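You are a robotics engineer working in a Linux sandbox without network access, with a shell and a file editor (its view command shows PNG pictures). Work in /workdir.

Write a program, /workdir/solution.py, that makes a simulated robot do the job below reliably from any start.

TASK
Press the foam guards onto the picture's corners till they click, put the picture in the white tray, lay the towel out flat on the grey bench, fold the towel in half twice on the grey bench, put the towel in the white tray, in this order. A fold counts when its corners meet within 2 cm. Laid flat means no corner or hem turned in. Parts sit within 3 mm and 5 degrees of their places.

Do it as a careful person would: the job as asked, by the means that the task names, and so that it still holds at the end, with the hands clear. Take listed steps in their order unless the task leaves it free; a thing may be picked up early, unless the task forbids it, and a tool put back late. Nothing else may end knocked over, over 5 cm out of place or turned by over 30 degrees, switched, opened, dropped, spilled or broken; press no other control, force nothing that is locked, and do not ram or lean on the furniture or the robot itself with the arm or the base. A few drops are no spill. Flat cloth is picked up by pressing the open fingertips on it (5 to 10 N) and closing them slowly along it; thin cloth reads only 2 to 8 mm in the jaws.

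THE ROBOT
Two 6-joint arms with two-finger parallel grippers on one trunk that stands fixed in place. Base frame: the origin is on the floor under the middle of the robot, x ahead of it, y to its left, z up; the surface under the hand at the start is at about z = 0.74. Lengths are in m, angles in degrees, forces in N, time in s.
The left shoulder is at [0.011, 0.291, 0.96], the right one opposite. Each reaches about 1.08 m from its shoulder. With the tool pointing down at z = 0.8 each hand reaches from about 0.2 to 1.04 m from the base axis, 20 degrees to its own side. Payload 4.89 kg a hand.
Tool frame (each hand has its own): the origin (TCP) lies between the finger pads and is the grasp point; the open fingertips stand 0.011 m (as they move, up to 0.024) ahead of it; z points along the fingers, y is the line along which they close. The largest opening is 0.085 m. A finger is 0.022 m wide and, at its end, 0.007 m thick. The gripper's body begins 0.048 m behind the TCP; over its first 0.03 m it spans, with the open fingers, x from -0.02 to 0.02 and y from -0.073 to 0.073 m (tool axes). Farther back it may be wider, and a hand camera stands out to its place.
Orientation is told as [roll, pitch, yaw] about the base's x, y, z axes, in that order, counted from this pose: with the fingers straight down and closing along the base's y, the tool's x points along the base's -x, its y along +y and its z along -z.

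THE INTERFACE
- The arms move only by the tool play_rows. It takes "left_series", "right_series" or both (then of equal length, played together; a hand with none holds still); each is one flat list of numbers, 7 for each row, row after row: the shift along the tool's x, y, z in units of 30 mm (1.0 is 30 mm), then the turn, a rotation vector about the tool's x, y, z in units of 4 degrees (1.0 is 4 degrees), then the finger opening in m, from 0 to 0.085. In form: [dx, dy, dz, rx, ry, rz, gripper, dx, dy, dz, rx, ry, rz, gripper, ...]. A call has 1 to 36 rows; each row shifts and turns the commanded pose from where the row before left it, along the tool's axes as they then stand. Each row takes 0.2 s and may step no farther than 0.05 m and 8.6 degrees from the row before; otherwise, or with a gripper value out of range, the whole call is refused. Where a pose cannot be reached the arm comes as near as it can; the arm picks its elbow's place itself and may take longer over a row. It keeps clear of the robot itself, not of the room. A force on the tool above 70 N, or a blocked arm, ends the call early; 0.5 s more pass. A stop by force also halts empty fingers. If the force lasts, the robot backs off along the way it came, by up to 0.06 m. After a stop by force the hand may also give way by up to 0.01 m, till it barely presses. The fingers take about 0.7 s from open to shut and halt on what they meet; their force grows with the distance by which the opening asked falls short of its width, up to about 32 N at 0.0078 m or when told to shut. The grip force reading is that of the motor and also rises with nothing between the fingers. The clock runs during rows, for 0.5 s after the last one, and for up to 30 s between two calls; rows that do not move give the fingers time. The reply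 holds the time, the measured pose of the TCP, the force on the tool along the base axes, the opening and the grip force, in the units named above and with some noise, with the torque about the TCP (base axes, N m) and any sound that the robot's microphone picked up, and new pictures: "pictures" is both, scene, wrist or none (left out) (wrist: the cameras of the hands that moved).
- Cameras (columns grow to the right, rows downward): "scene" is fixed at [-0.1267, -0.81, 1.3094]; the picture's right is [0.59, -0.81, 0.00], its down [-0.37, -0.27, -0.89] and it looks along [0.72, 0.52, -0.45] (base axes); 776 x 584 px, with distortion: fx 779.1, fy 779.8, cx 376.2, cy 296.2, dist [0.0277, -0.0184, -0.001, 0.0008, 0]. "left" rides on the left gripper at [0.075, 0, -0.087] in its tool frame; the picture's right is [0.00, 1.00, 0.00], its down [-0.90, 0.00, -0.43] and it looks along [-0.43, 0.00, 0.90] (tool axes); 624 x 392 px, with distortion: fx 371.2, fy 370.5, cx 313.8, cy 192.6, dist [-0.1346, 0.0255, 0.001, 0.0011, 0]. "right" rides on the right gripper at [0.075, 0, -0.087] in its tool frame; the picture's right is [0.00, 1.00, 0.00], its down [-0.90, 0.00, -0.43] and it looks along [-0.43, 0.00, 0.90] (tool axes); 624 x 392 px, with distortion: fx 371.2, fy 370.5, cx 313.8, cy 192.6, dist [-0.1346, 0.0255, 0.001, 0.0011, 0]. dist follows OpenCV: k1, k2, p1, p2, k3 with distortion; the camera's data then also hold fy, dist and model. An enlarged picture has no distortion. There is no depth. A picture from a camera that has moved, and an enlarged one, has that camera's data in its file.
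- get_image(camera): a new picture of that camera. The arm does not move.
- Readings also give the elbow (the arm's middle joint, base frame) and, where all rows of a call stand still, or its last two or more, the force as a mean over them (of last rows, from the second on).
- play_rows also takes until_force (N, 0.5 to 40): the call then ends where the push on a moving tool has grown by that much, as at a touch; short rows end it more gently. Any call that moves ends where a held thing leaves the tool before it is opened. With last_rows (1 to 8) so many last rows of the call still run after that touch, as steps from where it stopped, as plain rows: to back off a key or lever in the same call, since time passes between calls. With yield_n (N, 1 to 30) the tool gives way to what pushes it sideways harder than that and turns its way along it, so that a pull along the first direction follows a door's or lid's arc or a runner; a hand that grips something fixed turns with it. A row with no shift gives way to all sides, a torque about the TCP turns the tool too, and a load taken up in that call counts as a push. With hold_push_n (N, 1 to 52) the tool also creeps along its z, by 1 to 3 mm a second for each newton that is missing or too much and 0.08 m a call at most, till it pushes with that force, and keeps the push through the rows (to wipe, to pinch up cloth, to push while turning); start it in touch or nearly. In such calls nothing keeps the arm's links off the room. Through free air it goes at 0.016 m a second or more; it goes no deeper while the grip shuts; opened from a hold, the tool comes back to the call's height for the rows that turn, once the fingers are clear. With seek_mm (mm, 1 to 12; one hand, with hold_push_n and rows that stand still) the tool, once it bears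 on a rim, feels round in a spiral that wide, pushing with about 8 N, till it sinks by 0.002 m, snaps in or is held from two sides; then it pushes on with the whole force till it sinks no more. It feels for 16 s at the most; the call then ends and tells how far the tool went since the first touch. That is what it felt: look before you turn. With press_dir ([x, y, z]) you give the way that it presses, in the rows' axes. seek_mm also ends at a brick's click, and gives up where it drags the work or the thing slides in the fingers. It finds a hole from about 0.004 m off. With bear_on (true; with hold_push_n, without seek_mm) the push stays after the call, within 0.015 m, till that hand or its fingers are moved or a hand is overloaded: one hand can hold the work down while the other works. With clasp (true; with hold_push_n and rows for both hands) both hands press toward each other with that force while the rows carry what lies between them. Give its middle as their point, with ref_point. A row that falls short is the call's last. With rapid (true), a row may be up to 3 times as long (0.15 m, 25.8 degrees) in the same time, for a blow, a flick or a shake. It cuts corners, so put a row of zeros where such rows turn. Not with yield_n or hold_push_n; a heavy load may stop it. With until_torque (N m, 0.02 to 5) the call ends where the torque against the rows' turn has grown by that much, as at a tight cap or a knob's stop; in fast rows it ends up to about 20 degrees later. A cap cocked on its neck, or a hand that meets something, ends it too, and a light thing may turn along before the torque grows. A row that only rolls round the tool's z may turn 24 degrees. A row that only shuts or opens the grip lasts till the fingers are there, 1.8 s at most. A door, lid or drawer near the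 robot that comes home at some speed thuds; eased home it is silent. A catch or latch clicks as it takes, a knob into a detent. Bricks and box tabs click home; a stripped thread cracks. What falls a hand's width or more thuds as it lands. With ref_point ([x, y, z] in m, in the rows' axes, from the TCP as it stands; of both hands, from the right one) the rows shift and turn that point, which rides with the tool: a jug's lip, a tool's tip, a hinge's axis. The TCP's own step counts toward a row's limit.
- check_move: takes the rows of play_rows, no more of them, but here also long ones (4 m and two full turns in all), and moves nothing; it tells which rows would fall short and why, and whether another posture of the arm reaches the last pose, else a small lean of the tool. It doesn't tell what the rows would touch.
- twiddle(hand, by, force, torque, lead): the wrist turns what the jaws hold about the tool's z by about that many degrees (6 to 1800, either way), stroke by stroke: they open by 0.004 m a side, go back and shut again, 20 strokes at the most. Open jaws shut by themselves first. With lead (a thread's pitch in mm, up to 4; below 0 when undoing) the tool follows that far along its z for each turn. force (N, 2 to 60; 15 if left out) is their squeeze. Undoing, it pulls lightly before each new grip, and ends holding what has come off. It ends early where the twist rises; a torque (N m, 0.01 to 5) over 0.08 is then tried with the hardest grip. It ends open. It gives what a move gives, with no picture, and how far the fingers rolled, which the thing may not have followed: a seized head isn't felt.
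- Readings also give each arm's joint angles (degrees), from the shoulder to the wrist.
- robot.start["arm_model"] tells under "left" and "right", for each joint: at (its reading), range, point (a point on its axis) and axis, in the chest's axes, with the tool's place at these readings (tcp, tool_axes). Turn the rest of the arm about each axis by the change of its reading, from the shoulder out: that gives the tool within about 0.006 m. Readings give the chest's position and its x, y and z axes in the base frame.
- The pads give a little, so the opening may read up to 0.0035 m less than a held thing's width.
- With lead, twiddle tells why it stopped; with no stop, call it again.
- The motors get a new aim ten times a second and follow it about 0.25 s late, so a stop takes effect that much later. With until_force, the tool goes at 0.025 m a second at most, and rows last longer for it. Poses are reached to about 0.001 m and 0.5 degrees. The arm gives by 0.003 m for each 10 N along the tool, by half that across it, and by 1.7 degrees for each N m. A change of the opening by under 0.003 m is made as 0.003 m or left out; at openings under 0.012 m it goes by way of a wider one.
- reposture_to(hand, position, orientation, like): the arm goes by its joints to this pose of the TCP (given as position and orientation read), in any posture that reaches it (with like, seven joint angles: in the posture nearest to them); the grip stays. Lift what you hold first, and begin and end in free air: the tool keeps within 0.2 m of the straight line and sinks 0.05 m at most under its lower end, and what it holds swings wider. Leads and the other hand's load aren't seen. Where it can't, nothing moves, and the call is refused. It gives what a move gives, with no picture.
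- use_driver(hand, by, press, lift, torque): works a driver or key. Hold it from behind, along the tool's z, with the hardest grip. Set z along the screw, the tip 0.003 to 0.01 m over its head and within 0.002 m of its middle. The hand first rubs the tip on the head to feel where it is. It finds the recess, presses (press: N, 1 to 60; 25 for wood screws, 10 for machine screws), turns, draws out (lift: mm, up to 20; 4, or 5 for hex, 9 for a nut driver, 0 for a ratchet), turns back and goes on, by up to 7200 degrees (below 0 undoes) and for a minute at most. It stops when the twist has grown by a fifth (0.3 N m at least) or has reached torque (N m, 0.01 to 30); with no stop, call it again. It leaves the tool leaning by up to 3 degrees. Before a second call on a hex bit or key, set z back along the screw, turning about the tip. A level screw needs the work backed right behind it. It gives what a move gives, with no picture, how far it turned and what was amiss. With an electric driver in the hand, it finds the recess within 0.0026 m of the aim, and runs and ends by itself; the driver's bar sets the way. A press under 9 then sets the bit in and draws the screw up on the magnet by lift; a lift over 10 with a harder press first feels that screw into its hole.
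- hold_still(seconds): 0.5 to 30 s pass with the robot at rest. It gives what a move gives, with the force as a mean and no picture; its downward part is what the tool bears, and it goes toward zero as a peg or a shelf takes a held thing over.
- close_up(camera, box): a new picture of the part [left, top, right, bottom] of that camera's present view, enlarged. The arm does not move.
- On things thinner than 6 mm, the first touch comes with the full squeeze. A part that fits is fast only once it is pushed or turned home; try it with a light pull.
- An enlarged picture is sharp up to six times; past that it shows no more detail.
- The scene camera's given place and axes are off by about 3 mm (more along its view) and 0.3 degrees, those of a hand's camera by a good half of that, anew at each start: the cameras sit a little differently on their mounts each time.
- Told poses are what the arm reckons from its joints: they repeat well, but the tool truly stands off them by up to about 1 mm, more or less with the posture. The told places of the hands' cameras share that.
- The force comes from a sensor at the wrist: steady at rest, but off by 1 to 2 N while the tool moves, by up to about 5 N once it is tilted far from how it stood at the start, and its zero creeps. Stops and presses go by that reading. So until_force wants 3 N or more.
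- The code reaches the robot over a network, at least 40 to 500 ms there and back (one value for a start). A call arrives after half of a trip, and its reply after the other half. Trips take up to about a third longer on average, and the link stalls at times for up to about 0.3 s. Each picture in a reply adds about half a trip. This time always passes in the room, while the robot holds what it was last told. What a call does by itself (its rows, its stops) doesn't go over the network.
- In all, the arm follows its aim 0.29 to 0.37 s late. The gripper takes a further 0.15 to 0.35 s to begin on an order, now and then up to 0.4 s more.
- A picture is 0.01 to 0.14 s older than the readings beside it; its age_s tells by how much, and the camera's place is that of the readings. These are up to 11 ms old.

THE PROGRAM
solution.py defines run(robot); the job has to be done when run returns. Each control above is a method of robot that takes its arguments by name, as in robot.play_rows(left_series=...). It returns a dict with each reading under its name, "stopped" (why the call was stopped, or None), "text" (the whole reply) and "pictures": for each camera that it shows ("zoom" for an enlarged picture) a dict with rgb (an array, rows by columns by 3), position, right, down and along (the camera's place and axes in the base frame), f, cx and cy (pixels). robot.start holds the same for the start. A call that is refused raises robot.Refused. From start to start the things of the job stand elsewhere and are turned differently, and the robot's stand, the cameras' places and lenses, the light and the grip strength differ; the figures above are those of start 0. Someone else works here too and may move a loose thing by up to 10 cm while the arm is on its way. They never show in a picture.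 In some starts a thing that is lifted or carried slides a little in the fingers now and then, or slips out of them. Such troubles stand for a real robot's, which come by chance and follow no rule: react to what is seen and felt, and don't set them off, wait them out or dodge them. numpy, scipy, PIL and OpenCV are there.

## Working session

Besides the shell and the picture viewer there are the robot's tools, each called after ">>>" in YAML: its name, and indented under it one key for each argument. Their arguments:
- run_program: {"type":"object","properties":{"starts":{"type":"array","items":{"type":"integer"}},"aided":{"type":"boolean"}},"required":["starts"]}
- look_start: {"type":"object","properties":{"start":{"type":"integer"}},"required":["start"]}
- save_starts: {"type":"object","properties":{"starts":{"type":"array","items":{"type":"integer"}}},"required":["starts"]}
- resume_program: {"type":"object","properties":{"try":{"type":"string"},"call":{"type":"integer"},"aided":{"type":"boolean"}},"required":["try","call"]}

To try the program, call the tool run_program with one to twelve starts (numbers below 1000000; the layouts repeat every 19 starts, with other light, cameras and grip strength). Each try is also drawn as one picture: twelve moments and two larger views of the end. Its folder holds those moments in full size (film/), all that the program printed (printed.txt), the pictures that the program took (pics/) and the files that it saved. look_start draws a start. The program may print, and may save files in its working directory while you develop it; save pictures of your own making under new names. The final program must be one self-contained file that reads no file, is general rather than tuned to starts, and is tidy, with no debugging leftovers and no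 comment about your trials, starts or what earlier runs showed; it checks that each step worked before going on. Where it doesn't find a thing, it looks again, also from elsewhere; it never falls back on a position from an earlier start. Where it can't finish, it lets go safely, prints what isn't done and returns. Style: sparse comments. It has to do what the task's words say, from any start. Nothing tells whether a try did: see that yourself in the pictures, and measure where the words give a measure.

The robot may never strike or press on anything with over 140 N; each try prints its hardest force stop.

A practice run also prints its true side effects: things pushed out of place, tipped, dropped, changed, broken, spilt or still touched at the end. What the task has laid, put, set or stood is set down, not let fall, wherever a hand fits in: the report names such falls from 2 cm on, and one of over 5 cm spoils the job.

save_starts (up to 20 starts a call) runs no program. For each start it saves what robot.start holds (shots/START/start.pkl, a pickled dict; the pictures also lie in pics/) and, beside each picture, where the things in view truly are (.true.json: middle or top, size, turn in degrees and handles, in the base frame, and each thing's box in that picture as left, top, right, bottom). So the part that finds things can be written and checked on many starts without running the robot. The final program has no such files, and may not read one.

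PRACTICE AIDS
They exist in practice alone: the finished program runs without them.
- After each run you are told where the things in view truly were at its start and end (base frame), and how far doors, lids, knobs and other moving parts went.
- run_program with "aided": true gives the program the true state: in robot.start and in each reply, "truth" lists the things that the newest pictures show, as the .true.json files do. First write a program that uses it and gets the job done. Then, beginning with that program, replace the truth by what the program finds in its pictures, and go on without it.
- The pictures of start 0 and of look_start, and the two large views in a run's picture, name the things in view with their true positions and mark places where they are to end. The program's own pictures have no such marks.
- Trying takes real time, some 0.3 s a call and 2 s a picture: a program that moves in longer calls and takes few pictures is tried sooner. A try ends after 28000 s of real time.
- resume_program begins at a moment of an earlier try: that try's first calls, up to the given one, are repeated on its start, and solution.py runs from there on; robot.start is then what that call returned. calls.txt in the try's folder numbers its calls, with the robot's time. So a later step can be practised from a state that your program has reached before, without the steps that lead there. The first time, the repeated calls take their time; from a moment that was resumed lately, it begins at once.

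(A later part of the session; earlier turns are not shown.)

```bash
cd /workdir; cat dev/debug.py dev/kin.py dev/rig.py dev/scout.py; cat dev/e21.py dev/e28.py dev/e29.py dev/e19.py dev/e25.py
```

```text
import json, time
np.set_printoptions(suppress=True, linewidth=200, legacy='1.25')
KNOWN = {}
def log(*a):
    with open('log.txt', 'a') as f: print('%6.1f' % KNOWN.get('t', 0), *a, file=f)
def absorb(r):
    KNOWN['t'] = r['t']; names = {}
    for t in r.get('truth') or []:
        t = dict(t)
        if t['name'] == 'picture board' and 'centre' not in t: t['centre'] = t['top']
        t.setdefault('centre', t.get('top')); names.setdefault(t['name'], []).append(t)
    KNOWN.update(names)
    if names:
        with open('truth.jsonl', 'a') as f: f.write(json.dumps({'t': r['t'], 'n': KNOWN.get('n', 0), 'truth': r['truth']}) + '\n')
def trace(g, way, options):
    r = g.last; KNOWN['n'] = KNOWN.get('n', 0) + 1; absorb(r)
    extra = ' | '.join(l for l in r['text'].split('\n') if not l.startswith(('left_', 'right_', 'chest', 't:', 'left joints', 'right joints', 'stops so far', 'picture', 'truth', 'hardest press')))
    if extra and not ('until_force' in options and 'as much as was asked' in extra and 'heard' not in extra): log('  !', KNOWN['n'], extra[:230])
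def miss(g, name, p, per=180):
    if name not in KNOWN: return '-'
    t = min(KNOWN[name], key=lambda t: apart(t['centre'], p)); c = t['centre']
    return '(%.1f %.1f %.1f)' % ((p[0] - c[0]) * 1000, (p[1] - c[1]) * 1000, wrap(p[2] - t['yaw'], per))
def fact(g, name):
    return [{k: v for k, v in t.items() if k in ('centre', 'yaw', 'tilt', 'foot_top_z')} for t in KNOWN.get(name, [])]
def mm(v): return (np.asarray(v)[..., :2] * 1000).round().astype(int).tolist()
def own():
    return np.array(KNOWN['towel'][0]['own_corners']) if 'towel' in KNOWN else np.zeros((4, 3))
def towel_fact():
    if 'towel' not in KNOWN: return '-'
    t = KNOWN['towel'][0]; return 'open %.2f top %.3f' % (t['lies_open'], t['top_z'])
def spread(yaw=0):
    C = own(); k = np.argsort(C[:, 2]); return 'SPREAD %.0f' % (1000 * max(apart(a, b) for a in C for b in C)), 'REL', (((C[[1, 0, 3]] - C[2]) @ turn(UP, yaw)) * 1000).round().astype(int).tolist()
def nearguard(p):
    return min(KNOWN['corner guard'], key=lambda t: apart(t['centre'], p)) if 'corner guard' in KNOWN else None
def inhand(g, side):
    p, R = g.measured('left'); t = nearguard(p)
    if t is None: return '-'
    return 'inhand %s' % ((((np.array(t['centre']) - p) @ R) - (0.007, 0, GUARD_GRIP + 0.0095)) * 1000).round().astype(int).tolist()
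def trueseat(frame, k):
    t = KNOWN['picture'][0]; return seat(np.array([*t['centre'][:2], frame[2] + wrap(t['yaw'] - frame[2], 180)]), k)
def seatmiss(frame, k):
    return mm(seat(frame, k) - trueseat(frame, k)) if 'picture' in KNOWN else '-'
def truemiss(k, frame):
    if 'picture' not in KNOWN: return '-'
    s = trueseat(frame, k); t = nearguard(s); return 'true', mm(np.array(t['centre']) - s), round(1000 * (t['centre'][2] - 0.773))
def stack(g): return ((own()[[2, 1, 0, 3]] - g.tip('right')) @ g.rot['right'] * 1000).round().astype(int).tolist()
BASE = {h: np.array([0.06, 0.42 * SIDE[h], 0.96]) for h in HANDS}
SHELF_SETBACK, SHELF_UNDERSIDE, BENCH_DEPTH = 0.445, 1.35, 0.8
PARK = {h: (np.array([0.36, 0.58 * SIDE[h], 1.05]), down(0)) for h in HANDS}


def norm(v):
    return np.linalg.norm(v, axis=-1, keepdims=True)


def dot(a, b):
    return np.sum(a * b, -1, keepdims=True)


def arm_shape(h, p, R):
    """For tool poses (N x 3, N x 3 x 3): the spare reach, the last joint's angle and capsules round the links."""
    s, shoulder = -SIDE[h], BASE[h]
    x, y, z = R[..., 0], R[..., 1], R[..., 2]
    wrist = p - 0.242 * z
    d = wrist - shoulder
    rho = np.maximum(np.hypot(d[:, 0], d[:, 1]), 0.135)
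    a = np.arctan2(d[:, 1], d[:, 0]) - s * np.arcsin(0.134 / rho)
    f = np.stack([np.cos(a), np.sin(a), 0 * a], -1)
    n = np.cross(UP, f)
    u = np.cross(z, n)
    u /= norm(u) + 1e-9
    knuckle = wrist - 0.1 * u
    n = n * s
    span = knuckle - 0.134 * n - shoulder
    D = norm(span)
    slope = np.arctan2(span[:, 2:], dot(span, f)) + np.arccos(np.clip((0.425 ** 2 + D ** 2 - 0.392 ** 2) / (0.85 * D), -1, 1))
    elbow = shoulder + 0.425 * (np.cos(slope) * f + np.sin(slope) * UP)
    roll = np.degrees(np.arctan2(dot(np.cross(-x, u), z), dot(-x, u)))[:, 0]
    lens = p + 0.075 * x - 0.087 * z
    links = [(shoulder + 0.138 * n, elbow + 0.138 * n, 0.055), (shoulder - 0.1 * UP + 0 * n, shoulder + 0.138 * n, 0.06),
             (elbow + 0.02 * n, elbow + 0.147 * n, 0.055), (elbow + 0.007 * n, knuckle - 0.127 * n, 0.04),
             (knuckle - 0.147 * n, knuckle, 0.04), (knuckle - 0.01 * u, wrist + 0.01 * u, 0.04),
             (wrist - 0.02 * z, p - 0.09 * z, 0.043), (lens, lens - 0.02 * x - 0.03 * z, 0.025),
             (p - 0.055 * z - 0.04 * y, p - 0.055 * z + 0.04 * y, 0.025), (p - 0.055 * z, p + 0.01 * z, 0.02)]
    return 0.817 - D[:, 0], roll, links


def capsule_gap(a, b):
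    (p, p1, r), (q, q1, s) = a, b
    u, v, w = p1 - p, q1 - q, p - q
    uu, uv, vv, uw, vw = dot(u, u), dot(u, v), dot(v, v), dot(u, w), dot(v, w)
    i = np.clip((uv * vw - vv * uw) / (uu * vv - uv * uv + 1e-12), 0, 1)
    j = np.clip((uv * i + vw) / vv, 0, 1)
    i = np.clip((uv * j - uw) / uu, 0, 1)
    return norm(w + i * u - j * v)[:, 0] - r - s


def headroom(link, front):
    """How far a link stays from the shelf over the bench and from the wall behind it."""
    a, b, radius = link
    x, _, z = (a - front * X + np.linspace(0, 1, 5)[:, None, None] * (b - a)).T
    return np.minimum(np.maximum(SHELF_SETBACK - x, SHELF_UNDERSIDE - z), BENCH_DEPTH - x).min() - radius


class Rig:
    """Plays straight moves for one or both hands and keeps track of the commanded poses."""

    def __init__(self, robot):
        self.robot = robot
        self.last = robot.start
        self.front = 0.2
        self.grip = {h: OPEN for h in HANDS}
        self.pos, self.rot, self.heard, self.cut = {}, {}, '', False
        for h in HANDS:
            self.pos[h], self.rot[h] = self.measured(h)

    def measured(self, h):
        o = self.last[h + '_orientation']
        return np.array(self.last[h + '_position'], float), down(o[2], o[1], o[0])

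    def gap(self, h):
        return self.last[h + '_finger_gap']

    def squeeze(self, h):
        return self.last[h + '_finger_force']

    def force(self, h):
        return np.array(self.last[h + '_force'], float)

    def follow(self, h, slack):
        p, R = self.measured(h)
        push = -self.force(h) @ R[:, 2]
        if push > 3:
            p = p + 0.0003 * push * R[:, 2]
        if np.linalg.norm(p - self.pos[h]) > slack:
            self.pos[h] = p
        if Rot.from_matrix(R.T @ self.rot[h]).magnitude() > 8 * slack:
            self.rot[h] = R

    def path(self, legs, step):
        """A leg maps hands to (position, rotation, opening), None for no change, and may give 'rows' and 'step'."""
        hands = [h for h in HANDS if any(h in leg for leg in legs)]
        way = {h: [(self.pos[h], self.rot[h], self.grip[h])] for h in hands}
        for leg in legs:
            n, spans = leg.get('rows', 1), {}
            for h in hands:
                p, R, _ = way[h][-1]
                q, S, grip = (a if b is None else b for a, b in zip(way[h][-1], (*leg.get(h, ()), None, None, None)))
                (lean, yaw), (lean1, yaw1) = lean_and_yaw(R), lean_and_yaw(S)
                roll = np.diff(arm_shape(h, np.array([p, q]), np.array([R, S]))[1])[0]
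                spin = wrap(yaw1 - yaw)
                if abs(spin) > 30:
                    spin = roll + wrap(spin - roll)
                spans[h] = (p, q - p, lean, lean1 - lean, yaw, spin, grip)
                angle = math.degrees(np.linalg.norm(lean1 - lean))
                angle = math.sqrt(angle ** 2 + spin ** 2 + angle * abs(spin))
                n = max(n, math.ceil(np.linalg.norm(q - p) / leg.get('step', step)), math.ceil(angle / 8.0))
            for h, (p, dp, lean, dlean, yaw, spin, grip) in spans.items():
                for t in np.arange(1, n + 1) / n:
                    way[h].append((p + t * dp, Rot.from_rotvec(lean + t * dlean).as_matrix() @ down(yaw + t * spin), grip))
        return way

    def go(self, *legs, step=0.045, pictures='none', **options):
        way = self.path(legs, step)
        total = len(next(iter(way.values()))) - 1
        for i in range(0, total, 36):
            end, series = min(i + 36, total), {}
            for h, poses in way.items():
                series[h + '_series'] = [
                    float(x) for (p, R, _), (q, S, grip) in zip(poses[i:end], poses[i + 1:end + 1])
                    for x in (*(R.T @ (q - p) / 0.03), *(Rot.from_matrix(R.T @ S).as_rotvec(degrees=True) / 4), grip)]
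            self.last = self.robot.play_rows(pictures=pictures if end == total else 'none', **series, **options)
            self.heard += self.last['text']
            trace(self, way, options)  #D
            self.cut = bool(self.last['stopped']) or 'out of reach' in self.last['text']
            for h in way:
                self.pos[h], self.rot[h], self.grip[h] = way[h][end]
                self.follow(h, 0.0 if self.cut else 0.001 if 'hold_push_n' in options else 0.002)
            if self.cut:
                break
        return self.last

    def move(self, h, *way, **options):
        return self.go(*[{h: w} for w in way], **options)

    def room(self, way):
        """The least margin along the poses to the arms' reach, wrist stops, own bases, the room and each other."""
        margin, links = 1.0, {}
        for h in HANDS:
            poses = way.get(h, [(self.pos[h], self.rot[h])])
            spare, roll, links[h] = arm_shape(h, np.array([w[0] for w in poses]), np.array([w[1] for w in poses]))
            if h in way:
                own = min(capsule_gap(a, b).min() for a in links[h][:2] for b in links[h][4:])
                margin = min(margin, spare.min() - 0.002, (173 - np.abs(roll).max()) / 1000, own - 0.055,
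                             *(headroom(link, self.front) - 0.008 for link in links[h][3:]))
        return min(margin, min(capsule_gap(a, b).min() for a in links['left'] for b in links['right']) - 0.005)

    def ease(self, h, *poses):
        """The margin of one arm at these poses while the other is parked."""
        return self.room({h: poses, OTHER[h]: [PARK[OTHER[h]]]})

    def travel(self, goals, height=0.89, **options):
        """Goes up, over and down to the goals by the first route on which the arms have room."""
        rise = {h: (at(self.pos[h], max(self.pos[h][2], height)),) for h in HANDS if self.pos[h][2] < height and h in goals}
        over = {h: (at(p, max(p[2], height)), *rest) for h, (p, *rest) in goals.items()}
        aside = [leg for h in HANDS if h not in goals for leg in ({h: (at(self.pos[h], max(self.pos[h][2], 0.95)),)}, {h: PARK[h]})]
        midway = {h: (at((0.52, 0.3 * SIDE[h]), over[h][0][2]), None, *goals[h][2:]) for h in goals}
        singly = [{h: over[h]} for h in goals]
        routes = [[over], aside[:1] + [dict(over, **aside[1])] if aside else singly, aside + singly[::-1],
                  aside + [midway, over], aside + [midway] + singly, aside + [midway] + singly[::-1]]
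        best = (-9, None)
        for route in routes:
            legs = [rise] * bool(rise) + route + [goals] * any(p[2] < height for p, *_ in goals.values())
            margin = self.room({h: poses[1:] for h, poses in self.path(legs, 0.045).items()})
            if margin > best[0] + 0.003:
                best = (margin, legs)
            if best[0] >= 0:
                break
        if best[0] < 0: log('tight route %.3f' % best[0], {h: goals[h][0].round(2) for h in goals})  #D
        return self.go(*best[1], *[{h: () for h in goals}] * ('pictures' in options), **options)
def eye(P, rise, yaw, slant=0.0):
    """The tool pose from which the hand's camera sees P clear of the fingers, from that much higher."""
    R = down(yaw, 17.5 - slant)
    return P + rise * (UP - math.tan(math.radians(slant)) * heading(yaw)) - R @ LENS, R, OPEN


class Scout(Rig):
    """Adds looking with the hands' cameras."""

    def __init__(self, robot):
        super().__init__(robot)
        self.white = dict.fromkeys(HANDS)
        self.mount = {h: np.zeros(6) for h in HANDS}

    def view(self, h):
        if h not in (self.last.get('pictures') or {}):
            self.move(h, (), pictures='wrist')
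        view = View(self.last['pictures'][h], self.measured(h), self.gap(h), self.white[h], self.mount[h])
        self.white[h] = view.white
        return view

    def look(self, h, P, rise, yaw=None, slant=0):
        if yaw is None:
            yaw = lean_and_yaw(self.rot[h])[1]
            yaw = yaw if self.ease(h, eye(P, rise, yaw, slant)) >= 0 else bearing(P - BASE[h])
        ways = sorted(itertools.product((0, 12, 24, 36), range(-150, 181, 30)), key=lambda w: w[0] + abs(w[1]) / 4)
        poses = [eye(P, rise, yaw + swing, slant + lean) for lean, swing in ways]
        pose = next((p for p in poses if p[0][0] < 0.92 and self.ease(h, p) >= 0), None)
        goals = {h: pose or max(poses, key=lambda p: self.ease(h, p))}
        if apart(self.pos[OTHER[h]], P) < min(0.4, apart(PARK[OTHER[h]][0], P) - 0.02):
            goals[OTHER[h]] = PARK[OTHER[h]]
        self.travel(goals, height=0.86, pictures='wrist')
        return self.view(h)

    def calibrate(self, h, guards, top):
        """Finds how the camera sits on its mount from the guards' apparent shifts between views."""
        middle, yaw = at(np.mean(guards, 0), top), wrap(lean_and_yaw(self.rot[h])[1], 90)
        rows, spots = [], []
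        for swing, rise in ((0, 0.2), (90, 0.28), (170, 0.2), (-90, 0.2)):
            view = self.look(h, middle, rise, yaw + swing * SIDE[h])
            for k, guard in enumerate(guards):
                pose, agree = fit_guard([view], guard, top, (0.008, 0.005, 0.003, 0.0015))
                if agree > 0.7:
                    ray = at(pose, top) - view.c
                    flat = (np.eye(3) - np.outer(ray, UP) / ray[2])[:2]
                    rows.append(np.c_[-flat @ view.A.T, -flat @ np.cross(view.A, ray).T, np.kron(np.eye(len(guards))[k], np.eye(2))])
                    spots.append(pose[:2] - guard[:2])
        if len(rows) >= 6:
            J, shift = np.vstack(rows), np.concatenate(spots)
            doubt = np.r_[0.002, 0.002, 0.003, [0.003] * 3, [0.1] * 2 * len(guards)]
            weight = np.ones(len(shift))
            for _ in range(4):
                fit = np.linalg.solve(J.T @ (J * weight[:, None]) + np.diag((0.0004 / doubt) ** 2), J.T @ (weight * shift))
                weight = 1 / (1 + ((shift - J @ fit) / 0.001) ** 2)
            self.mount[h] += fit[:6]
            log('mount', h, len(rows), (fit[:6] * 1000).round(1), 'rms %.2f' % (1000 * np.std(shift - J @ fit)), [miss(self, 'corner guard', g + [*fit[6 + 2 * k:8 + 2 * k], 0], 360) for k, g in enumerate(guards)])  #D
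def setup(robot):
    job = Job(robot)
    job.grip = {h: job.gap(h) if job.gap(h) < 0.08 else OPEN for h in HANDS}
    job.front, job.near, job.lane = 0.271, 0.40, -0.07
    job.travel({'left': (*PARK['left'], OPEN)}, pictures='both')
    return job
def snap(job, tag, box=(180, 60, 460, 300)):
    z = job.robot.close_up(camera='left', box=list(box))['pictures']['zoom']['rgb']
    KNOWN.setdefault('snaps', []).append(cv2.putText(cv2.resize(np.ascontiguousarray(z[::-1, ::-1, :3]), (392, 336), interpolation=cv2.INTER_AREA), tag, (4, 18), 0, 0.6, (255, 255, 0), 2))
    S = KNOWN['snaps'] + [KNOWN['snaps'][0] * 0] * (-len(KNOWN['snaps']) % 4)
    cv2.imwrite('snaps.png', np.vstack([np.hstack(S[i:i + 4]) for i in range(0, len(S), 4)])[..., ::-1])
def run(robot):
    job = setup(robot); h = 'right'
    side, depth, phi, drag, b0, b1, zend, mode, film = V
    job.look(h, (0.5, -0.45, 0.75), 0.45, 0)
    t = KNOWN['white tray'][0]; job.tray = np.array([*t['centre'][:2], t['yaw']])
    t = KNOWN['picture'][0]; job.frame = np.array([*t['centre'][:2], t['yaw']])
    job.look(h, (0.5, 0, 0.75), 0.45, 0)
    yaw = job.tray[2] + 90 * np.sign(local(job.tray, job.frame)[1]); T = (*job.tray[:2], yaw)
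    C = own(); order = np.argsort(C[:, 2]); c = np.array([C[:, 0].min(), C[:, 1].max(), BENCH])
    a = C[order[1:]] - C[order[0]]
    rel = lambda: ((own()[order] - job.tip(h)) @ job.rot[h] * 1000).round().astype(int).tolist()
    e, d = X, heading(-phi)
    g = -side * Y + depth * e
    L = (np.array([0.207, -0.148, 0]) - g) @ d
    plans = []
    for flip in (90, -90):
        R = down(flip); spin = turn(UP, yaw)
        hold = lambda b, R=R: tilt(tilt(R, e, 90), d, -b)
        G = place(T, np.array([-0.12, 0.078]) + g[:2])
        zp = zend + TRAY_FLOOR - PILE
        way = [tip_at(at(G + s * spin @ d, PILE + z), spin @ hold(b)) for s, z, b in ((L + drag, L + 0.08, b0), (L + drag, L + 0.02, b0), (L + drag - 0.015, L - 0.015, b0), (drag + 0.03, max(zp, 0.02) + 0.03, (b0 + 3 * b1) / 4), (drag * 0.5 + 0.012, max(zp, 0.02) + 0.005, b1), (0.008, zp, b1))]
        S = spin @ tilt(R, e, 4); E = spin @ e; W = np.linspace(0.012, depth + 0.012, 9)
        undo = [(at(G, TRAY_FLOOR + mode / 1000) - E * w / 2 - tip_lead(w) * S[:, 2], S) for w in W]
        lift = [tip_at(at(c + g + s * d, z), hold(b)) for s, z, b in ((0.015, 0.79, 57), (0.13, 0.92, b0), (0.17, 0.78 + L + 0.06, b0))]
        plans.append((min(job.ease(h, *way, *lift, *undo, (c, tilt(R, e, 33))), 0.01), R, way, lift, undo))
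    ease, R, way, lift, undo = max(plans, key=lambda p: p[0])
    def shot(tag):
        if film: job.go({'left': ()}, pictures='wrist'); snap(job, tag, (192, 20, 432, 226))
    job.scoop({h: (c - side * Y, -e, R)}, depth, 8, 10, 4)
    job.move(h, *lift, step=0.025, pictures='wrist' if film else 'none')
    if film: log('lifted', job.gap(h), rel())
    job.move(h, way[0], (), step=0.025)
    if film: job.travel({'left': eye(at(job.tray, 0.79), 0.24, -70, 50)})
    job.move(h, *way[1:], step=0.02, pictures='wrist')
    log('down', job.gap(h), rel(), job.force(h)); shot('down')
    if mode:
        job.move(h, undo[0], (), step=0.01); shot('low')
        job.move(h, *[(*p, w) for p, w in zip(undo, [*W[1:], W[-1]])], ()); shot('open')
        job.move(h, (job.pos[h] + 0.03 * UP,), (at(job.pos[h], 0.95),), step=0.02)
    else:
        p = job.pos[h] - 0.06 * job.rot[h][:, 2]
        job.move(h, (None, None, 0.05), (), ()); shot('open')
        job.move(h, (p,), (at(p, 0.95),), step=0.025)
    shot('free')
    job.look(h, at(job.tray, 0.78), 0.26, yaw)
    C = own(); D = (C[order[1:]] - C[order[0]]) @ turn(UP, yaw)
    log('V', V, 'ease %.3f' % ease, round(yaw), 'DELTA', mm(D - a), spread()[0], 'c', mm(local(T, C[order[0]])), (C[order, 2] * 1000).round(), towel_fact())
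V = (0.026, 0.066, 25, 0.03, 75, 60, 0.07, 0, 0)
def run(robot):
    job = setup(robot); h = 'right'
    job.look(h, (0.5, -0.45, 0.75), 0.45, 0)
    t = KNOWN['white tray'][0]; job.tray = np.array([*t['centre'][:2], t['yaw']])
    t = KNOWN['picture'][0]; job.frame = np.array([*t['centre'][:2], t['yaw']])
    job.board = np.array([0.45, 0.3, 0])
    goal = np.array([*place(job.tray, (0, 0.063 * V))[:2], job.tray[2]])
    plans = []
    for grip, flip in itertools.product(range(4), (0, 180)):
        a, b = bar_grips(job.frame)[grip], bar_grips(goal + (0, 0, flip))[grip]
        plans.append((apart(b[0], job.tray) - 20 * min(job.ease(h, a, b), 0) + 1e-4 * abs(wrap(lean_and_yaw(b[1])[1])), grip, flip))
    _, grip, flip = min(plans)
    log(job.grip_frame(h, grip)); z = job.pos[h][2]
    p, R = bar_grips(goal + (0, 0, flip))[grip]
    job.move(h, (job.pos[h] + 0.08 * UP,), (at(p, z + 0.08), R), step=0.03)
    job.move(h, (at(p, z - 0.003),), until_force=5)
    job.move(h, (None, None, 0.034), (), (at(p, 0.9),))
    job.look(h, (0.5, -0.45, 0.75), 0.45, 0)
    log(fact(job, 'picture'), job.tray)
V = 1
import traceback
def run(robot):
    job = Job(robot)
    def attempt(*steps):
        try:
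            for step in steps: step()
        except Unfinished as e: log('FAIL', e); print('FAIL', e)
        except Exception: log('CRASH', traceback.format_exc()[-600:]); print('CRASH')
    def towel():
        corners = job.lay_flat()
        job.fold_lengthwise(corners)
        job.box_towel(job.fold_across(corners))
    attempt(job.survey, job.fit_guards, lambda: job.slide_board(True), job.box_picture, towel)
    attempt(job.restore_board)
    job.travel(PARK, pictures='both')
def run(robot):
    job = setup(robot)
    job.look('right', (0.5, -0.4, 0.75), 0.45, 0)
    t = KNOWN['white tray'][0]; job.tray = np.array([*t['centre'][:2], t['yaw']])
    t = KNOWN['picture'][0]; job.frame = np.array([*t['centre'][:2], t['yaw']])
    job.board = np.array([0.45, 0.3, 0]); job.plan_lane(); job.towel = namedtuple('T', 'centre')(np.array([0.55, job.lane, 0.75]))
    job.look('right', (0.55, job.lane, 0.75), 0.45, 0)
    if KNOWN['towel'][0]['lies_open'] > 0.9:
        corners = job.see_lane(job.near + 0.22).flat()
        job.fold_lengthwise(corners)
        towel = job.fold_across(corners)
    else:
        towel = job.see_towel(BENCH + 0.012)
    job.box_towel(towel)
V = (0.085, 0.042, 48, 52, 0.043, 0.035, 0.027, 0.05, -10, 35, 0.022)
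```

```bash
cd /workdir; cat dev/see.py dev/things.py dev/cloth.py
```

```text
EITHER, AROUND, BODY = range(3)


def ramp(x, low, high):
    return np.clip((x - low) / (high - low), 0, 1).astype(np.float32)


def oblong(a, b):
    return np.array([[a, b], [-a, b], [-a, -b], [a, -b]]) / 2


def place(pose, points, z=0.0):
    """Points of a thing at pose (x, y, yaw) in the base frame."""
    points = np.asarray(points, float)
    return at(pose, 0) + points[..., :1] * heading(pose[2]) + points[..., 1:2] * heading(pose[2] + 90) + np.multiply.outer(z, UP)


def local(pose, P):
    return (np.asarray(P, float)[..., :2] - pose[:2]) @ np.array([heading(pose[2])[:2], heading(pose[2] + 90)[:2]]).T


def tip_lead(gap):
    """How far the fingertips stand ahead of the TCP."""
    return 0.011 + 0.05715 * (math.sqrt(1 - ((gap / 2 - 0.0049) / 0.05715) ** 2) - 0.753)


class View:
    """A hand camera's picture with its colours sorted out."""

    def __init__(self, pic, tool, gap, white=None, mount=np.zeros(6)):
        self.rgb = np.ascontiguousarray(pic['rgb'][..., :3]).astype(np.uint8)
        self.c = np.array(pic['position'], float)
        u, _, vt = np.linalg.svd(np.array([pic['right'], pic['down'], pic['along']], float))
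        self.c += mount[:3] @ u @ vt
        self.A = Rot.from_rotvec(-mount[3:]).as_matrix() @ u @ vt
        self.K = np.array([[pic['f'], 0, pic['cx']], [0, pic.get('fy', pic['f']), pic['cy']], [0, 0, 1.0]])
        self.dist = np.array(pic['dist'] if pic.get('dist') is not None else [0.0] * 5, float)
        self.free = self.beside_fingers(tool, gap)
        soft = cv2.GaussianBlur(self.rgb.astype(np.float32), (0, 0), 0.8) + 4
        self.white = self.bench_colour(soft) if white is None else white
        r, g, b = cv2.split(soft / self.white.astype(np.float32))
        rg, gb = np.log(r / g), np.log(g / b)
        self.light = (r + g + b) / 3
        self.warm = rg + gb
        self.cool = b - r
        self.rusty = ramp(rg, -0.08, 0.3)
        self.red = ramp(rg - gb, 0.2, 0.4)
        self.blue = ramp(self.cool, 0.4, 0.6) * ramp(self.warm, -0.4, -0.6)
        self.brown = ramp(rg, 0.05, 0.2) * (1 - self.red) * ramp(gb, 0.5, 0.4)
        self.grey = ramp(np.hypot(rg, gb), 0.2, 0.12) * ramp(self.light, 0.5, 0.72)
        near = cv2.GaussianBlur(self.red, (0, 0), 10) + 1e-4
        self.cream = ramp(self.light * near / (cv2.GaussianBlur(r * self.red, (0, 0), 10) + 2e-4), 0.88, 1.06) * (1 - self.red)
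        self.dark = -self.light
        self.slate = np.maximum(ramp(self.light, 0.75, 0.6) * ramp(rg, 0.06, 0.0), self.blue)
        self.line = ramp(cv2.morphologyEx(np.log(self.light), cv2.MORPH_TOPHAT, np.ones((7, 7))), 0.02, 0.14)
        self.bare = self.free * (cv2.morphologyEx(self.red, cv2.MORPH_CLOSE, np.ones((15, 15))) < 0.5)
        self.plain = self.bare * (cv2.dilate(self.blue, np.ones((5, 5))) < 0.5)

    def beside_fingers(self, tool, gap):
        p, R = tool
        free = np.ones(self.rgb.shape[:2], np.float32)
        tip, y = tip_lead(gap), gap / 2
        pad = [(0.013, y - 0.001, tip + 0.002), (0.013, y + 0.010, tip + 0.002), (0.013, y - 0.001, tip - 0.04), (0.013, y + 0.017, tip - 0.04)]
        link = [(0.016, y - 0.001, tip - 0.036), (0.016, y + 0.027, tip - 0.03), (0.02, 0.012 + y / 3, -0.035), (0.02, 0.045 + y * 0.7, -0.035)]
        for side in (1, -1):
            for part in (pad, link):
                uv = self.project(p + np.array([(s * a, side * b, c) for a, b, c in part for s in (1, -1)]) @ R.T, clip=False)
                cv2.fillConvexPoly(free, cv2.convexHull(np.int32(uv.round())), 0)
        return free

    def bench_colour(self, soft):
        px = soft[self.free > 0][::7]
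        px = px[px.mean(1) > np.percentile(px.mean(1), 35)]
        tint = np.log(px[:, :2] / px[:, 1:])
        count, xs, ys = np.histogram2d(*tint.T, bins=50, range=[[-0.2, 0.3]] * 2)
        i, j = np.unravel_index(np.argmax(cv2.GaussianBlur(count, (0, 0), 2)), count.shape)
        return np.median(px[np.hypot(tint[:, 0] - xs[i], tint[:, 1] - ys[j]) < 0.05], 0)

    def project(self, P, clip=True):
        q = (np.asarray(P, float) - self.c) @ self.A.T
        z = np.maximum(q[..., 2], 1e-6)
        x, y = q[..., 0] / z, q[..., 1] / z
        r2 = x * x + y * y
        k1, k2, p1, p2, k3 = self.dist
        off = ((q[..., 2] < 0.01) | (r2 > 1.6)) & clip
        r2 = np.minimum(r2, 1.6)
        k = 1 + r2 * (k1 + r2 * (k2 + r2 * k3))
        u = (x * k + 2 * p1 * x * y + p2 * (r2 + 2 * x * x)) * self.K[0, 0] + self.K[0, 2]
        v = (y * k + p1 * (r2 + 2 * y * y) + 2 * p2 * x * y) * self.K[1, 1] + self.K[1, 2]
        return np.stack([np.where(off, -1e4, u), np.where(off, -1e4, v)], -1)

    def sample(self, P, layer):
        uv = self.project(P).astype(np.float32)
        return cv2.remap(getattr(self, layer), uv[..., 0], uv[..., 1], cv2.INTER_LINEAR)


class Chart:
    """A level sheet at height z on which views are drawn; rows run along x, columns along y."""

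    def __init__(self, views, centre, half, res, z):
        self.views, self.res, self.z = views, res, z
        half = np.broadcast_to(half, 2)
        self.origin = np.asarray(centre, float)[:2] - half
        self.P = self.point(np.moveaxis(np.indices(np.int32(2 * half / res) + 1), 0, -1))

    def point(self, ij):
        xy = self.origin + np.asarray(ij, float) * self.res
        return np.concatenate([xy, np.full(xy.shape[:-1] + (1,), self.z)], -1)

    def pixels(self, P):
        return np.int32(np.round((np.asarray(P, float)[..., :2] - self.origin) / self.res))[..., ::-1].copy()

    def draw(self, layer, where='free'):
        total, seen = 0, 0
        for view in self.views:
            w = (view.sample(self.P, where) > 0.99) * ((view.c[2] - self.z) / np.linalg.norm(self.P - view.c, axis=-1)) ** 8
            total, seen = total + w * view.sample(self.P, layer), seen + w
        return (total / np.maximum(seen, 1e-9)).astype(np.float32), (seen > 0).astype(np.float32)


def search(chart, image, seen, shape, yaws, count=1):
    """The poses at which the shape's body stands out most from its surround, each with its contrast.
    A shape is a list of outlines, the outermost first, each labelled BODY, AROUND or EITHER."""
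    n = int(np.linalg.norm(shape[0][0], axis=1).max() / chart.res) + 1
    best, best_yaw = np.full(image.shape, -9.0, np.float32), np.zeros(image.shape)
    for yaw in yaws:
        stencil = np.zeros((2 * n + 1, 2 * n + 1), np.uint8)
        for outline, label in shape:
            ij = place((0, 0, yaw), outline)[:, 1::-1] / chart.res + n
            cv2.fillPoly(stencil, [np.int32(ij * 16)], label, shift=4)
        means, share = [], 1.0
        for label in (BODY, AROUND):
            k = np.float32(stencil == label)
            k /= k.sum()
            part = np.maximum(cv2.filter2D(seen, -1, k, borderType=cv2.BORDER_CONSTANT), 1e-3)
            means.append(cv2.filter2D(image * seen, -1, k, borderType=cv2.BORDER_CONSTANT) / part)
            share = share * np.minimum(part / 0.75, 1)
        score = (means[0] - means[1]) * share
        best_yaw[score > best] = yaw
        best = np.maximum(best, score)
    found = []
    for _ in range(count):
        ij = np.unravel_index(np.argmax(best), best.shape)
        found.append((np.array([*chart.point(ij)[:2], best_yaw[ij]]), float(best[ij])))
        best[np.linalg.norm(chart.P - chart.P[ij], axis=-1) < 0.6 * np.ptp(shape[1][0], axis=0).min()] = -9
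    return found


def refine(views, layer, pose, edges, reaches, least, where='free'):
    """Fits the pose to the steps down in a layer across edges (from, to, top z, foot z; the thing on their left).
    Gives the pose and the share of the edges in sight that agree."""
    points, normals, heights = [], [], []
    for a, b, top, foot in edges:
        a, b = np.array(a, float), np.array(b, float)
        for t in np.linspace(0, 1, int(np.linalg.norm(b - a) / 0.002) + 2):
            points.append(a + t * (b - a))
            normals.append(unit([b[1] - a[1], a[0] - b[0]]))
            heights.append((top, foot))
    points, normals, heights = np.array(points), np.array(normals), np.array(heights)
    pose, agree = np.array(pose, float), 0.0
    for reach in reaches:
        n = place((0, 0, pose[2]), normals)
        offsets = np.linspace(-1, 1, 41) * (reach + 0.002)
        k = max(1, round(0.0012 / (offsets[1] - offsets[0])))
        rows, misses, weights, shown = [], [], [], 0
        for view in views:
            facing = np.sum((view.c - place(pose, points)) * n, 1) > 0
            P = place(pose, points, np.where(facing, heights[:, 1], heights[:, 0]))
            lines = P[:, None] + offsets[:, None] * n[:, None]
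            profile = cv2.GaussianBlur(view.sample(lines, layer), (2 * k + 1, 1), 0)
            step = profile[:, :-2 * k] - profile[:, 2 * k:]
            peak = np.maximum(step - 0.7 * step.max(1, keepdims=True), 0) + 1e-9
            peak *= np.abs(np.arange(step.shape[1]) - step.argmax(1)[:, None]) <= 2 * k
            clear = view.sample(lines, where).min(1) > 0.99
            shown += clear.sum()
            arm = P - at(pose, 0)
            rows.append(np.c_[n[:, :2], arm[:, 0] * n[:, 1] - arm[:, 1] * n[:, 0]])
            misses.append(peak @ offsets[k:-k] / (peak.sum(1) + 1e-12))
            weights.append(clear * ramp(step.max(1), least / 2, least * 1.5))
        J, miss, weight = np.vstack(rows), np.concatenate(misses), np.concatenate(weights)
        change = np.zeros(3)
        for scale in (reach, reach / 2, reach / 4, reach / 4):
            w = weight / (1 + ((miss - J @ change) / scale) ** 2) ** 2
            change = np.linalg.solve(J.T @ (J * w[:, None]) + np.diag([0.3, 0.3, 0.0003]), J.T @ (w * miss))
        pose += [change[0], change[1], math.degrees(change[2])]
        agree = np.sum((weight > 0.5) & (np.abs(miss - J @ change) < 0.6 * reach)) / max(shown, 0.3 * len(points))
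    return pose, agree
BENCH = 0.74
BOARD_TOP, BOARD_SIZE = BENCH + 0.014, (0.22, 0.34)
TRAY_FLOOR, TRAY_RIM, TRAY_SIZE = BENCH + 0.004, BENCH + 0.055, (0.23, 0.29)
FRAME_SIZE, FRAME_HEIGHT, BAR, GLASS = (0.17, 0.13), 0.02, 0.018, 0.006
GUARD_HEIGHT, GUARD_CAP, GUARD_GRIP = 0.019, 0.008, 0.0105
GUARD_TOPS = np.array([BOARD_TOP, BENCH, BOARD_TOP + FRAME_HEIGHT]) + GUARD_HEIGHT
GUARD = np.array([[-24, -24], [24, -24], [24, 5], [5, 5], [5, 24], [-24, 24]]) / 1000


def sides(outline, top, foot, trim):
    edges = []
    for a, b in zip(outline, np.roll(outline, -1, 0)):
        edges.append((a + unit(b - a) * trim, b - unit(b - a) * trim, top, foot))
    return edges


def rings(size, *bands):
    return [(oblong(size[0] + 2 * out, size[1] + 2 * out), label) for out, label in bands]


def fit_frame(views, pose, foot=BOARD_TOP):
    top = foot + FRAME_HEIGHT
    outer = sides(oblong(*FRAME_SIZE), top, foot, 0.036)
    inner = sides(oblong(FRAME_SIZE[0] - 2 * BAR, FRAME_SIZE[1] - 2 * BAR)[::-1], top, top - 0.005, 0.003)
    pose, agree = refine(views, 'rusty', pose, outer + inner, (0.006, 0.004), 0.15, 'plain')
    return refine(views, 'rusty', pose, outer, (0.002, 0.002), 0.15, 'plain')[0], agree


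def find_frame(views, centre, half, foot=BOARD_TOP):
    chart = Chart(views, centre, half, 0.003, foot + 0.016)
    shape = rings(FRAME_SIZE, (0.012, AROUND), (0, BODY), (-BAR, AROUND))
    (pose, score), = search(chart, *chart.draw('brown', 'plain'), shape, np.arange(0, 180, 3.0))
    pose, agree = fit_frame(views, pose, foot)
    return pose if score > 0.3 and agree > 0.45 else None


def fit_guard(views, pose, top, reaches=(0.005, 0.003, 0.0015), squash=(1, 1)):
    edges = sides(GUARD * squash, top, top - GUARD_HEIGHT, 0.002)
    for k in (1, 4):
        a, b = edges[k][:2]
        edges[k] = (a + unit(b - a) * 0.006, b - unit(b - a) * 0.006, top, top - GUARD_CAP)
    return refine(views, 'cool', pose, edges, reaches, 0.1)


def find_guards(views, centre, half, top):
    chart = Chart(views, centre, half, 0.002, top - 0.004)
    found = search(chart, *chart.draw('blue'), [(oblong(0.06, 0.06), AROUND), (GUARD, BODY)], np.arange(0, 360, 9.0), 6)
    fits = [fit_guard(views, pose, top) for pose, score in found if score > 0.45]
    return [pose for pose, agree in fits if agree > 0.55]


def find_board(views, centre, half, front=0):
    chart = Chart(views, centre, half, 0.004, BOARD_TOP)
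    slate, seen = chart.draw('slate', 'bare')
    a, b = BOARD_SIZE
    shape = rings(BOARD_SIZE, (0.016, AROUND), (-0.004, BODY), (-0.02, EITHER))
    (pose, score), = search(chart, slate, seen * (chart.P[..., 0] > front), shape, np.arange(0, 180, 3.0))
    pose, _ = refine(views, 'dark', pose, sides(oblong(a - 0.007, b - 0.007), BOARD_TOP, BOARD_TOP, 0.01), (0.012, 0.006, 0.004), 0.08, 'bare')
    return pose if score > 0.25 else None


def find_tray(views, centre, half):
    """The tray is known by the thin bright line of its rim."""
    shape = rings(TRAY_SIZE, (0.024, AROUND), (0.008, EITHER), (0.001, BODY), (-0.005, EITHER), (-0.012, AROUND), (-0.03, EITHER))
    chart = Chart(views, centre, half, 0.004, TRAY_RIM)
    line, seen = chart.draw('line', 'bare')
    (pose, score), = search(chart, cv2.dilate(line, np.ones((3, 3))), seen, shape, np.arange(0, 180, 3.0))
    pose, agree = refine(views, 'line', pose, sides(oblong(*TRAY_SIZE), TRAY_RIM, TRAY_RIM, 0.01), (0.008, 0.005), 0.1, 'bare')
    return pose if score > 0.35 and agree > 0.6 else None


def find_front(views):
    """The x of the bench's front edge."""
    chart = Chart(views, (0.45, -0.1), (0.4, 0.5), 0.004, BENCH)
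    grey, seen = chart.draw('grey')
    solid = cv2.erode(np.uint8((grey > 0.5) | (seen == 0)), np.ones((12, 5), np.uint8), anchor=(2, 0)) * seen
    first = solid.argmax(0)[solid.any(0)]
    return chart.point((np.percentile(first, 35), 0))[0] + 0.009 if len(first) > 50 else None
TOWEL_SIZE, LAYER = (0.295, 0.414), 0.0055
STRIPE, SELVAGE = 0.0162, 0.0008
HEM_BANDS = {'cream': ((0.003, 0.012, 1), (0.022, 0.062, 0), (0.074, 0.082, 1)),
             'red': ((0.004, 0.045, 0), (0.057, 0.066, 1), (0.078, 0.09, 0))}
Tip = namedtuple('Tip', 'point run ahead behind doubt hem')


def disc(radius, res):
    return cv2.getStructuringElement(cv2.MORPH_ELLIPSE, (2 * round(radius / res) + 1,) * 2)


class Cloth:
    """The towel as seen from above: its mask, its cream stripes and its outline, which runs anticlockwise."""

    STEP = 0.002

    def __init__(self, views, centre, half, z):
        self.chart = chart = Chart(views, centre, half, 0.0015, z)
        red, self.seen = chart.draw('red')
        red = cv2.morphologyEx(np.uint8(red > 0.5), cv2.MORPH_OPEN, disc(0.003, chart.res))
        banded = cv2.morphologyEx(red, cv2.MORPH_CLOSE, disc(0.012, chart.res))
        count, labels, stats, _ = cv2.connectedComponentsWithStats(banded)
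        self.found = count > 1 and stats[1:, 4].max() * chart.res ** 2 > 0.008
        if not self.found:
            return
        self.red = red * (labels == 1 + np.argmax(stats[1:, 4]))
        self.cream = self.adjoining(chart.draw('cream')[0] > 0.5, chart.draw('light')[0], banded)
        whole = cv2.morphologyEx(self.red | self.cream, cv2.MORPH_CLOSE, disc(0.0045, chart.res))
        whole = cv2.morphologyEx(whole, cv2.MORPH_OPEN, disc(0.003, chart.res))
        contour = max(cv2.findContours(whole, cv2.RETR_EXTERNAL, cv2.CHAIN_APPROX_NONE)[0], key=cv2.contourArea)
        self.mask = cv2.drawContours(np.zeros_like(whole), [contour], -1, 1, -1)
        self.cream *= self.mask
        self.area = self.mask.sum() * chart.res ** 2
        self.centre = chart.P[self.mask > 0].mean(0)
        hidden = chart.point(contour[cv2.erode(self.seen, np.ones((7, 7)), borderValue=0)[contour[:, 0, 1], contour[:, 0, 0]] == 0, 0, ::-1])
        self.hidden = hidden[len(hidden) // 2] if len(hidden) > 3 else None
        ring = gaussian_filter1d(chart.point(contour[:, 0, ::-1]), 1.2, axis=0, mode='wrap')
        if np.cross(ring, np.roll(ring, -1, 0))[:, 2].sum() < 0:
            ring = ring[::-1]
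        run = np.r_[0, np.cumsum(np.linalg.norm(np.diff(ring, axis=0), axis=1))]
        self.outline = np.stack([np.interp(np.arange(0, run[-1], self.STEP), run, c) for c in ring.T], 1)

    def adjoining(self, pale, light, banded):
        """The pale cells between red bands, or next to one and lighter than the bench beyond."""
        cells, nearest = distance_transform_edt(self.red == 0, return_indices=True)
        way = (np.indices(pale.shape) - nearest) / np.maximum(cells, 1)
        beyond = map_coordinates(light, nearest + way * 0.026 / self.chart.res, order=0, mode='nearest')
        pale = pale & ((banded > 0) | (light > 1.07 * beyond)) & (cells * self.chart.res < STRIPE + 0.005)
        return np.uint8(pale & pale[tuple(np.int32(np.round(nearest + way * np.minimum(cells, 4))))] & (self.red == 0))

    def along(self, i, start, end):
        steps = np.arange(round(abs(start) / self.STEP), round(abs(end) / self.STEP) + 1) * int(np.sign(end))
        return self.outline[(i + steps) % len(self.outline)]

    def likeness(self, point, hem, side, bands):
        """How well the stripes by a point match those by a corner with its hem that way."""
        shares = []
        for start, end, pale in bands:
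            P = point + np.linspace(0.006, 0.055, 10)[:, None, None] * hem + np.linspace(start, end, 6)[:, None] * side
            shares.append(map_coordinates(self.cream if pale else self.red, self.chart.pixels(P).T[::-1], order=0).mean())
        return np.mean(shares) / 2 + min(shares) / 2

    def tips(self):
        """Where the outline is pointed, each place with the doubt that it is a corner of the towel and not of a fold."""
        k, found = round(0.03 / self.STEP), []
        ahead, behind = np.roll(self.outline, -k, 0) - self.outline, np.roll(self.outline, k, 0) - self.outline
        angles = np.degrees(np.arctan2(np.cross(ahead, behind)[:, 2], np.sum(ahead * behind, 1))) % 360
        for i in np.flatnonzero((angles == minimum_filter1d(angles, 2 * k + 1, mode='wrap')) & (angles < 150)):
            point, ways = self.outline[i], [unit(np.diff(self.along(i, s * 0.008, s * 0.045), axis=0).sum(0)) for s in (1, -1)]
            angle = (bearing(ways[1]) - bearing(ways[0])) % 360
            like, hem = max((self.likeness(point, *ways[::way], bands), hem) for hem, bands in HEM_BANDS.items() for way in (1, -1))
            pale = self.cream[(np.linalg.norm(self.chart.P - point, axis=-1) < 0.034) & (self.mask > 0)].mean()
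            by_stripes, by_shape = 1.5 * (1 - like) + abs(angle - 88) / 70, 0.45 + 3 * pale + max(angle - 95, 0) / 100
            found.append(Tip(point, i * self.STEP, *ways, *min((by_stripes, hem), (by_shape, 'red'))))
        return found

    def edges(self):
        """Pairs of tips that may be the ends of an edge, in the outline's order, each with a cost; short hems cost least."""
        pairs, girth = [], len(self.outline) * self.STEP
        for first, second in itertools.permutations(self.tips(), 2):
            span, run = apart(first.point, second.point), (second.run - first.run) % girth
            long = first.hem != second.hem
            if span > 0.12 and run < girth / 2:
                misfit = 20 * max(span - TOWEL_SIZE[long] - 0.015, 0) + 3 * abs(run - TOWEL_SIZE[long]) + 5 * max(0.2 - span, 0)
                pairs.append((first.doubt + second.doubt + misfit + 0.25 * long, first, second))
        return pairs

    def corners(self):
        """The outline's four corners (near right, far right, far left, near left), and how much of each is missing."""
        found, missing = [], []
        yaw = wrap(cv2.minAreaRect(np.float32(self.outline[:, :2]))[2], 90)
        for slant in (-135, -45, 45, 135):
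            i = np.argmax(self.outline @ heading(yaw + slant))
            lines = []
            for sign in (1, -1):
                dx, dy, x, y = cv2.fitLine(np.float32(self.along(i, sign * 0.008, sign * 0.05)[:, :2]), cv2.DIST_HUBER, 0.001, 1e-4, 1e-4)[:, 0]
                inward = np.array([-dy, dx]) * np.sign(np.array([-dy, dx]) @ (self.centre[:2] - (x, y)))
                lines.append((inward, inward @ (x, y) + SELVAGE))
            (n, c), (m, d) = lines
            square = abs(n @ m) < 0.45
            corner = at(np.linalg.solve([n, m], [c, d]), self.chart.z) if square else self.outline[i]
            found.append(corner)
            missing.append(apart(corner, self.outline[i]) if square else 0.03)
        return np.array(found), np.array(missing)

    def flat(self):
        """The corners if the towel lies square and open, with no corner or hem turned in."""
        corners, missing = self.corners()
        lengths = np.array([apart(corners[k], corners[k - 1]) for k in range(4)])
        error = lengths - np.tile(TOWEL_SIZE, 2)
        log('flat?', 'area %.4f' % self.area, (error * 1000).round(), (missing * 1000).round(), mm(corners[:, None] - own()[np.linalg.norm(corners[:, None] - own(), axis=-1).argmin(1)][:, None]), towel_fact())  #D
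        return corners if self.area > 0.117 and missing.max() < 0.0065 and -0.016 < error.min() and error.max() < 0.012 else None
```

```bash
cd /workdir; for s in 0 1 2 4 5 6 7 8 10 11 17 18; do echo "== $s"; grep -E "FOLD1|FOLD2" runs/046_start$s/log.txt | cut -c1-230; done; grep -h -E "^ *[0-9.]+ V " runs/05*_start16/log.txt | cut -c1-220
```

```text
== 0
 405.1 FOLD1 [-3, -14] [-8, 3] STILL [[0, 0], [0, 0], [0, 0], [0, 0]] seen [[1, -1], [200, -5], [198, -4], [3, 1]] open 0.51 top 0.757
 427.0 FOLD2 SPREAD 21 REL [[-1, -15, 4], [-6, 5, -14], [1, 3, -5]] seen [[-3, -152], [208, -139], [204, 2], [-3, -5]] c2 [-6, -3] open 0.27 top 0.774
== 1
 462.6 FOLD1 [-11, -10] [-7, 6] STILL [[0, 0], [0, 0], [0, 0], [0, 0]] seen [[-1, 0], [206, 0], [195, 0], [4, 0]] open 0.50 top 0.760
 486.1 FOLD2 SPREAD 9 REL [[-8, -5, 9], [-5, 0, -11], [0, -5, -5]] seen [[-7, -140], [204, -135], [209, 7], [-4, 2]] c2 [0, 5] open 0.26 top 0.779
== 2
 376.2 FOLD1 [7, -1] [7, 5] STILL [[0, 0], [0, 0], [0, 0], [0, 0]] seen [[7, 0], [204, 5], [203, 5], [0, 0]] open 0.52 top 0.759
 398.8 FOLD2 SPREAD 15 REL [[6, 0, 5], [12, 6, 13], [5, -7, 18]] seen [[-1, -145], [210, -132], [201, 10], [-5, -9]] c2 [-5, 1] open 0.26 top 0.776
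== 4
 694.7 FOLD1 [2, -14] [-8, 0] STILL [[0, 0], [0, 0], [0, 0], [0, 0]] seen [[7, -6], [196, -6], [199, -8], [-7, -4]] open 0.50 top 0.763
 718.6 FOLD2 SPREAD 20 REL [[15, -8, 7], [-4, -1, -10], [3, 1, -5]] seen [[10, -153], [219, -134], [206, 7], [1, -7]] c2 [3, -6] open 0.26 top 0.776
== 5
 410.0 FOLD1 [5, -9] [10, 10] STILL [[0, 0], [0, 0], [0, 0], [0, 0]] seen [[-3, -2], [202, -6], [201, 5], [-2, 5]] open 0.51 top 0.774
 436.2 FOLD2 SPREAD 30 REL [[3, -9, 6], [4, -18, 14], [-11, -28, 23]] seen [[-14, -147], [204, -141], [207, 0], [5, 4]] c2 [4, 1] open 0.27 top 0.775
== 6
 639.6 FOLD1 [-12, -9] [-1, 8] STILL [[0, 0], [0, 0], [0, 0], [0, 0]] seen [[3, 2], [200, 13], [202, 18], [-1, 4]] open 0.51 top 0.765
 662.5 FOLD2 SPREAD 18 REL [[-4, -11, 8], [-4, 7, -11], [-2, 1, -6]] seen [[6, -143], [218, -121], [204, 19], [-4, 3]] c2 [2, 1] open 0.26 top 0.775
== 7
 343.3 FOLD1 [4, -6] [8, 3] STILL [[0, 0], [0, 0], [0, 0], [0, 0]] seen [[4, 3], [204, 9], [206, 8], [1, 2]] open 0.51 top 0.759
 367.1 FOLD2 SPREAD 14 REL [[3, -6, 6], [5, 2, 18], [-2, -10, 29]] seen [[-3, -139], [210, -136], [209, 9], [-4, -1]] c2 [0, 4] open 0.26 top 0.777
== 8
 540.9 FOLD1 [-1, 1] [-6, -10] STILL [[0, 0], [0, 0], [0, 0], [0, 0]] seen [[2, -1], [202, -9], [197, -5], [-3, -1]] open 0.51 top 0.762
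 564.6 FOLD2 SPREAD 9 REL [[-1, 1, -6], [5, -6, 11], [5, 1, 5]] seen [[-6, -143], [203, -145], [209, -4], [3, -1]] c2 [-6, 3] open 0.26 top 0.777
== 10
 770.0 FOLD1 [-15, -11] [-5, 4] STILL [[0, 0], [0, 0], [0, 0], [0, 0]] seen [[-7, 2], [203, 3], [205, 6], [3, 1]] open 0.51 top 0.761
 793.3 FOLD2 SPREAD 21 REL [[-4, -13, 13], [-5, 8, -12], [-1, 5, -7]] seen [[2, -151], [214, -130], [205, 11], [3, -4]] c2 [0, 2] open 0.26 top 0.780
== 11
 450.1 FOLD1 [5, 3] [6, 9] STILL [[0, 0], [0, 0], [0, 0], [0, 0]] seen [[4, -1], [205, -11], [200, -12], [0, 1]] open 0.52 top 0.758
 473.2 FOLD2 SPREAD 8 REL [[5, 3, 5], [8, 1, 13], [3, 1, 23]] seen [[-16, -143], [195, -149], [208, -12], [0, -2]] c2 [0, 2] open 0.26 top 0.777
== 17
 575.7 FOLD1 [5, -4] [7, 10] STILL [[0, 0], [0, 0], [0, 0], [0, 0]] seen [[1, 1], [202, 1], [200, 1], [-1, 1]] open 0.51 top 0.763
 599.2 FOLD2 SPREAD 17 REL [[5, -4, 6], [8, -6, 13], [7, -16, 23]] seen [[-1, -153], [207, -134], [203, 8], [-3, -4]] c2 [-5, -3] open 0.26 top 0.778
== 18
 418.5 FOLD1 [6, -4] [11, 4] STILL [[0, 0], [0, 0], [0, 0], [0, 0]] seen [[-5, 10], [200, 3], [206, 5], [3, -4]] open 0.51 top 0.761
 441.1 FOLD2 SPREAD 14 REL [[1, -4, 5], [-5, -3, 11], [-10, -10, 20]] seen [[-12, -138], [200, -134], [211, 4], [-7, 2]] c2 [3, 3] open 0.26 top 0.781
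 453.5 V (0.02, 0, 0.06, 30, 0.02, 75, 50, 0.035, 1) ease 0.008 -158 DELTA [[-4, -4], [-9, -9], [-13, -15]] SPREAD 16 c [-60, 66] [777. 782. 792. 794.] open 0.23 top 0.800
 458.3 V (0.02, 0, 0.06, 30, 0.015, 75, 55, 0.035, 0.004, 1) ease 0.008 -158 DELTA [[-16, 2], [-28, -1], [-31, -5]] SPREAD 23 c [-45, 69] [778. 776. 796. 800.] open 0.23 top 0.805
 477.0 V (0.02, 0.06, 30, 0.015, 75, 60, 0.07, 0, 1) ease 0.010 22 DELTA [[-2, 2], [-4, 2], [-9, -2]] SPREAD 11 c [-72, 67] [747. 752. 759. 765.] open 0.23 top 0.799
 465.5 V (0.02, 0.06, 30, 0.035, 75, 55, 0.065, 0, 0) ease 0.001 22 DELTA [[-6, 0], [-7, 1], [-13, -6]] SPREAD 15 c [-86, 75] [747. 752. 759. 764.] open 0.24 top 0.795
 464.5 V (0.026, 0.066, 25, 0.03, 75, 60, 0.07, 0, 0) ease 0.010 22 DELTA [[-36, -7], [-41, -7], [-43, -11]] SPREAD 36 c [-61, 76] [747. 747. 753. 762.] open 0.24 top 0.798
 494.7 V (0.022, 0.042, 0.068, 55, 0.072, 0.024, 45, 0.008, 75, 55, 0.025, 0.015, 1) 22 DELTA [[32, -4], [3, 128], [-6, 135]] SPREAD 140 c [398, 1085] [ 3. 12. 15.  9.] open 0.30 top 0.058
 470.9 V (0.022, 0.042, 0.068, 55, 0.072, 0.024, 45, 0.008, 75, 55, 0.025, 0.015, 1) -158 DELTA [[-154, 40], [-168, 36], [-180, 21]] SPREAD 172 c [43, 27] [754. 767. 773. 779.] open 0.25 top 0.821
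```

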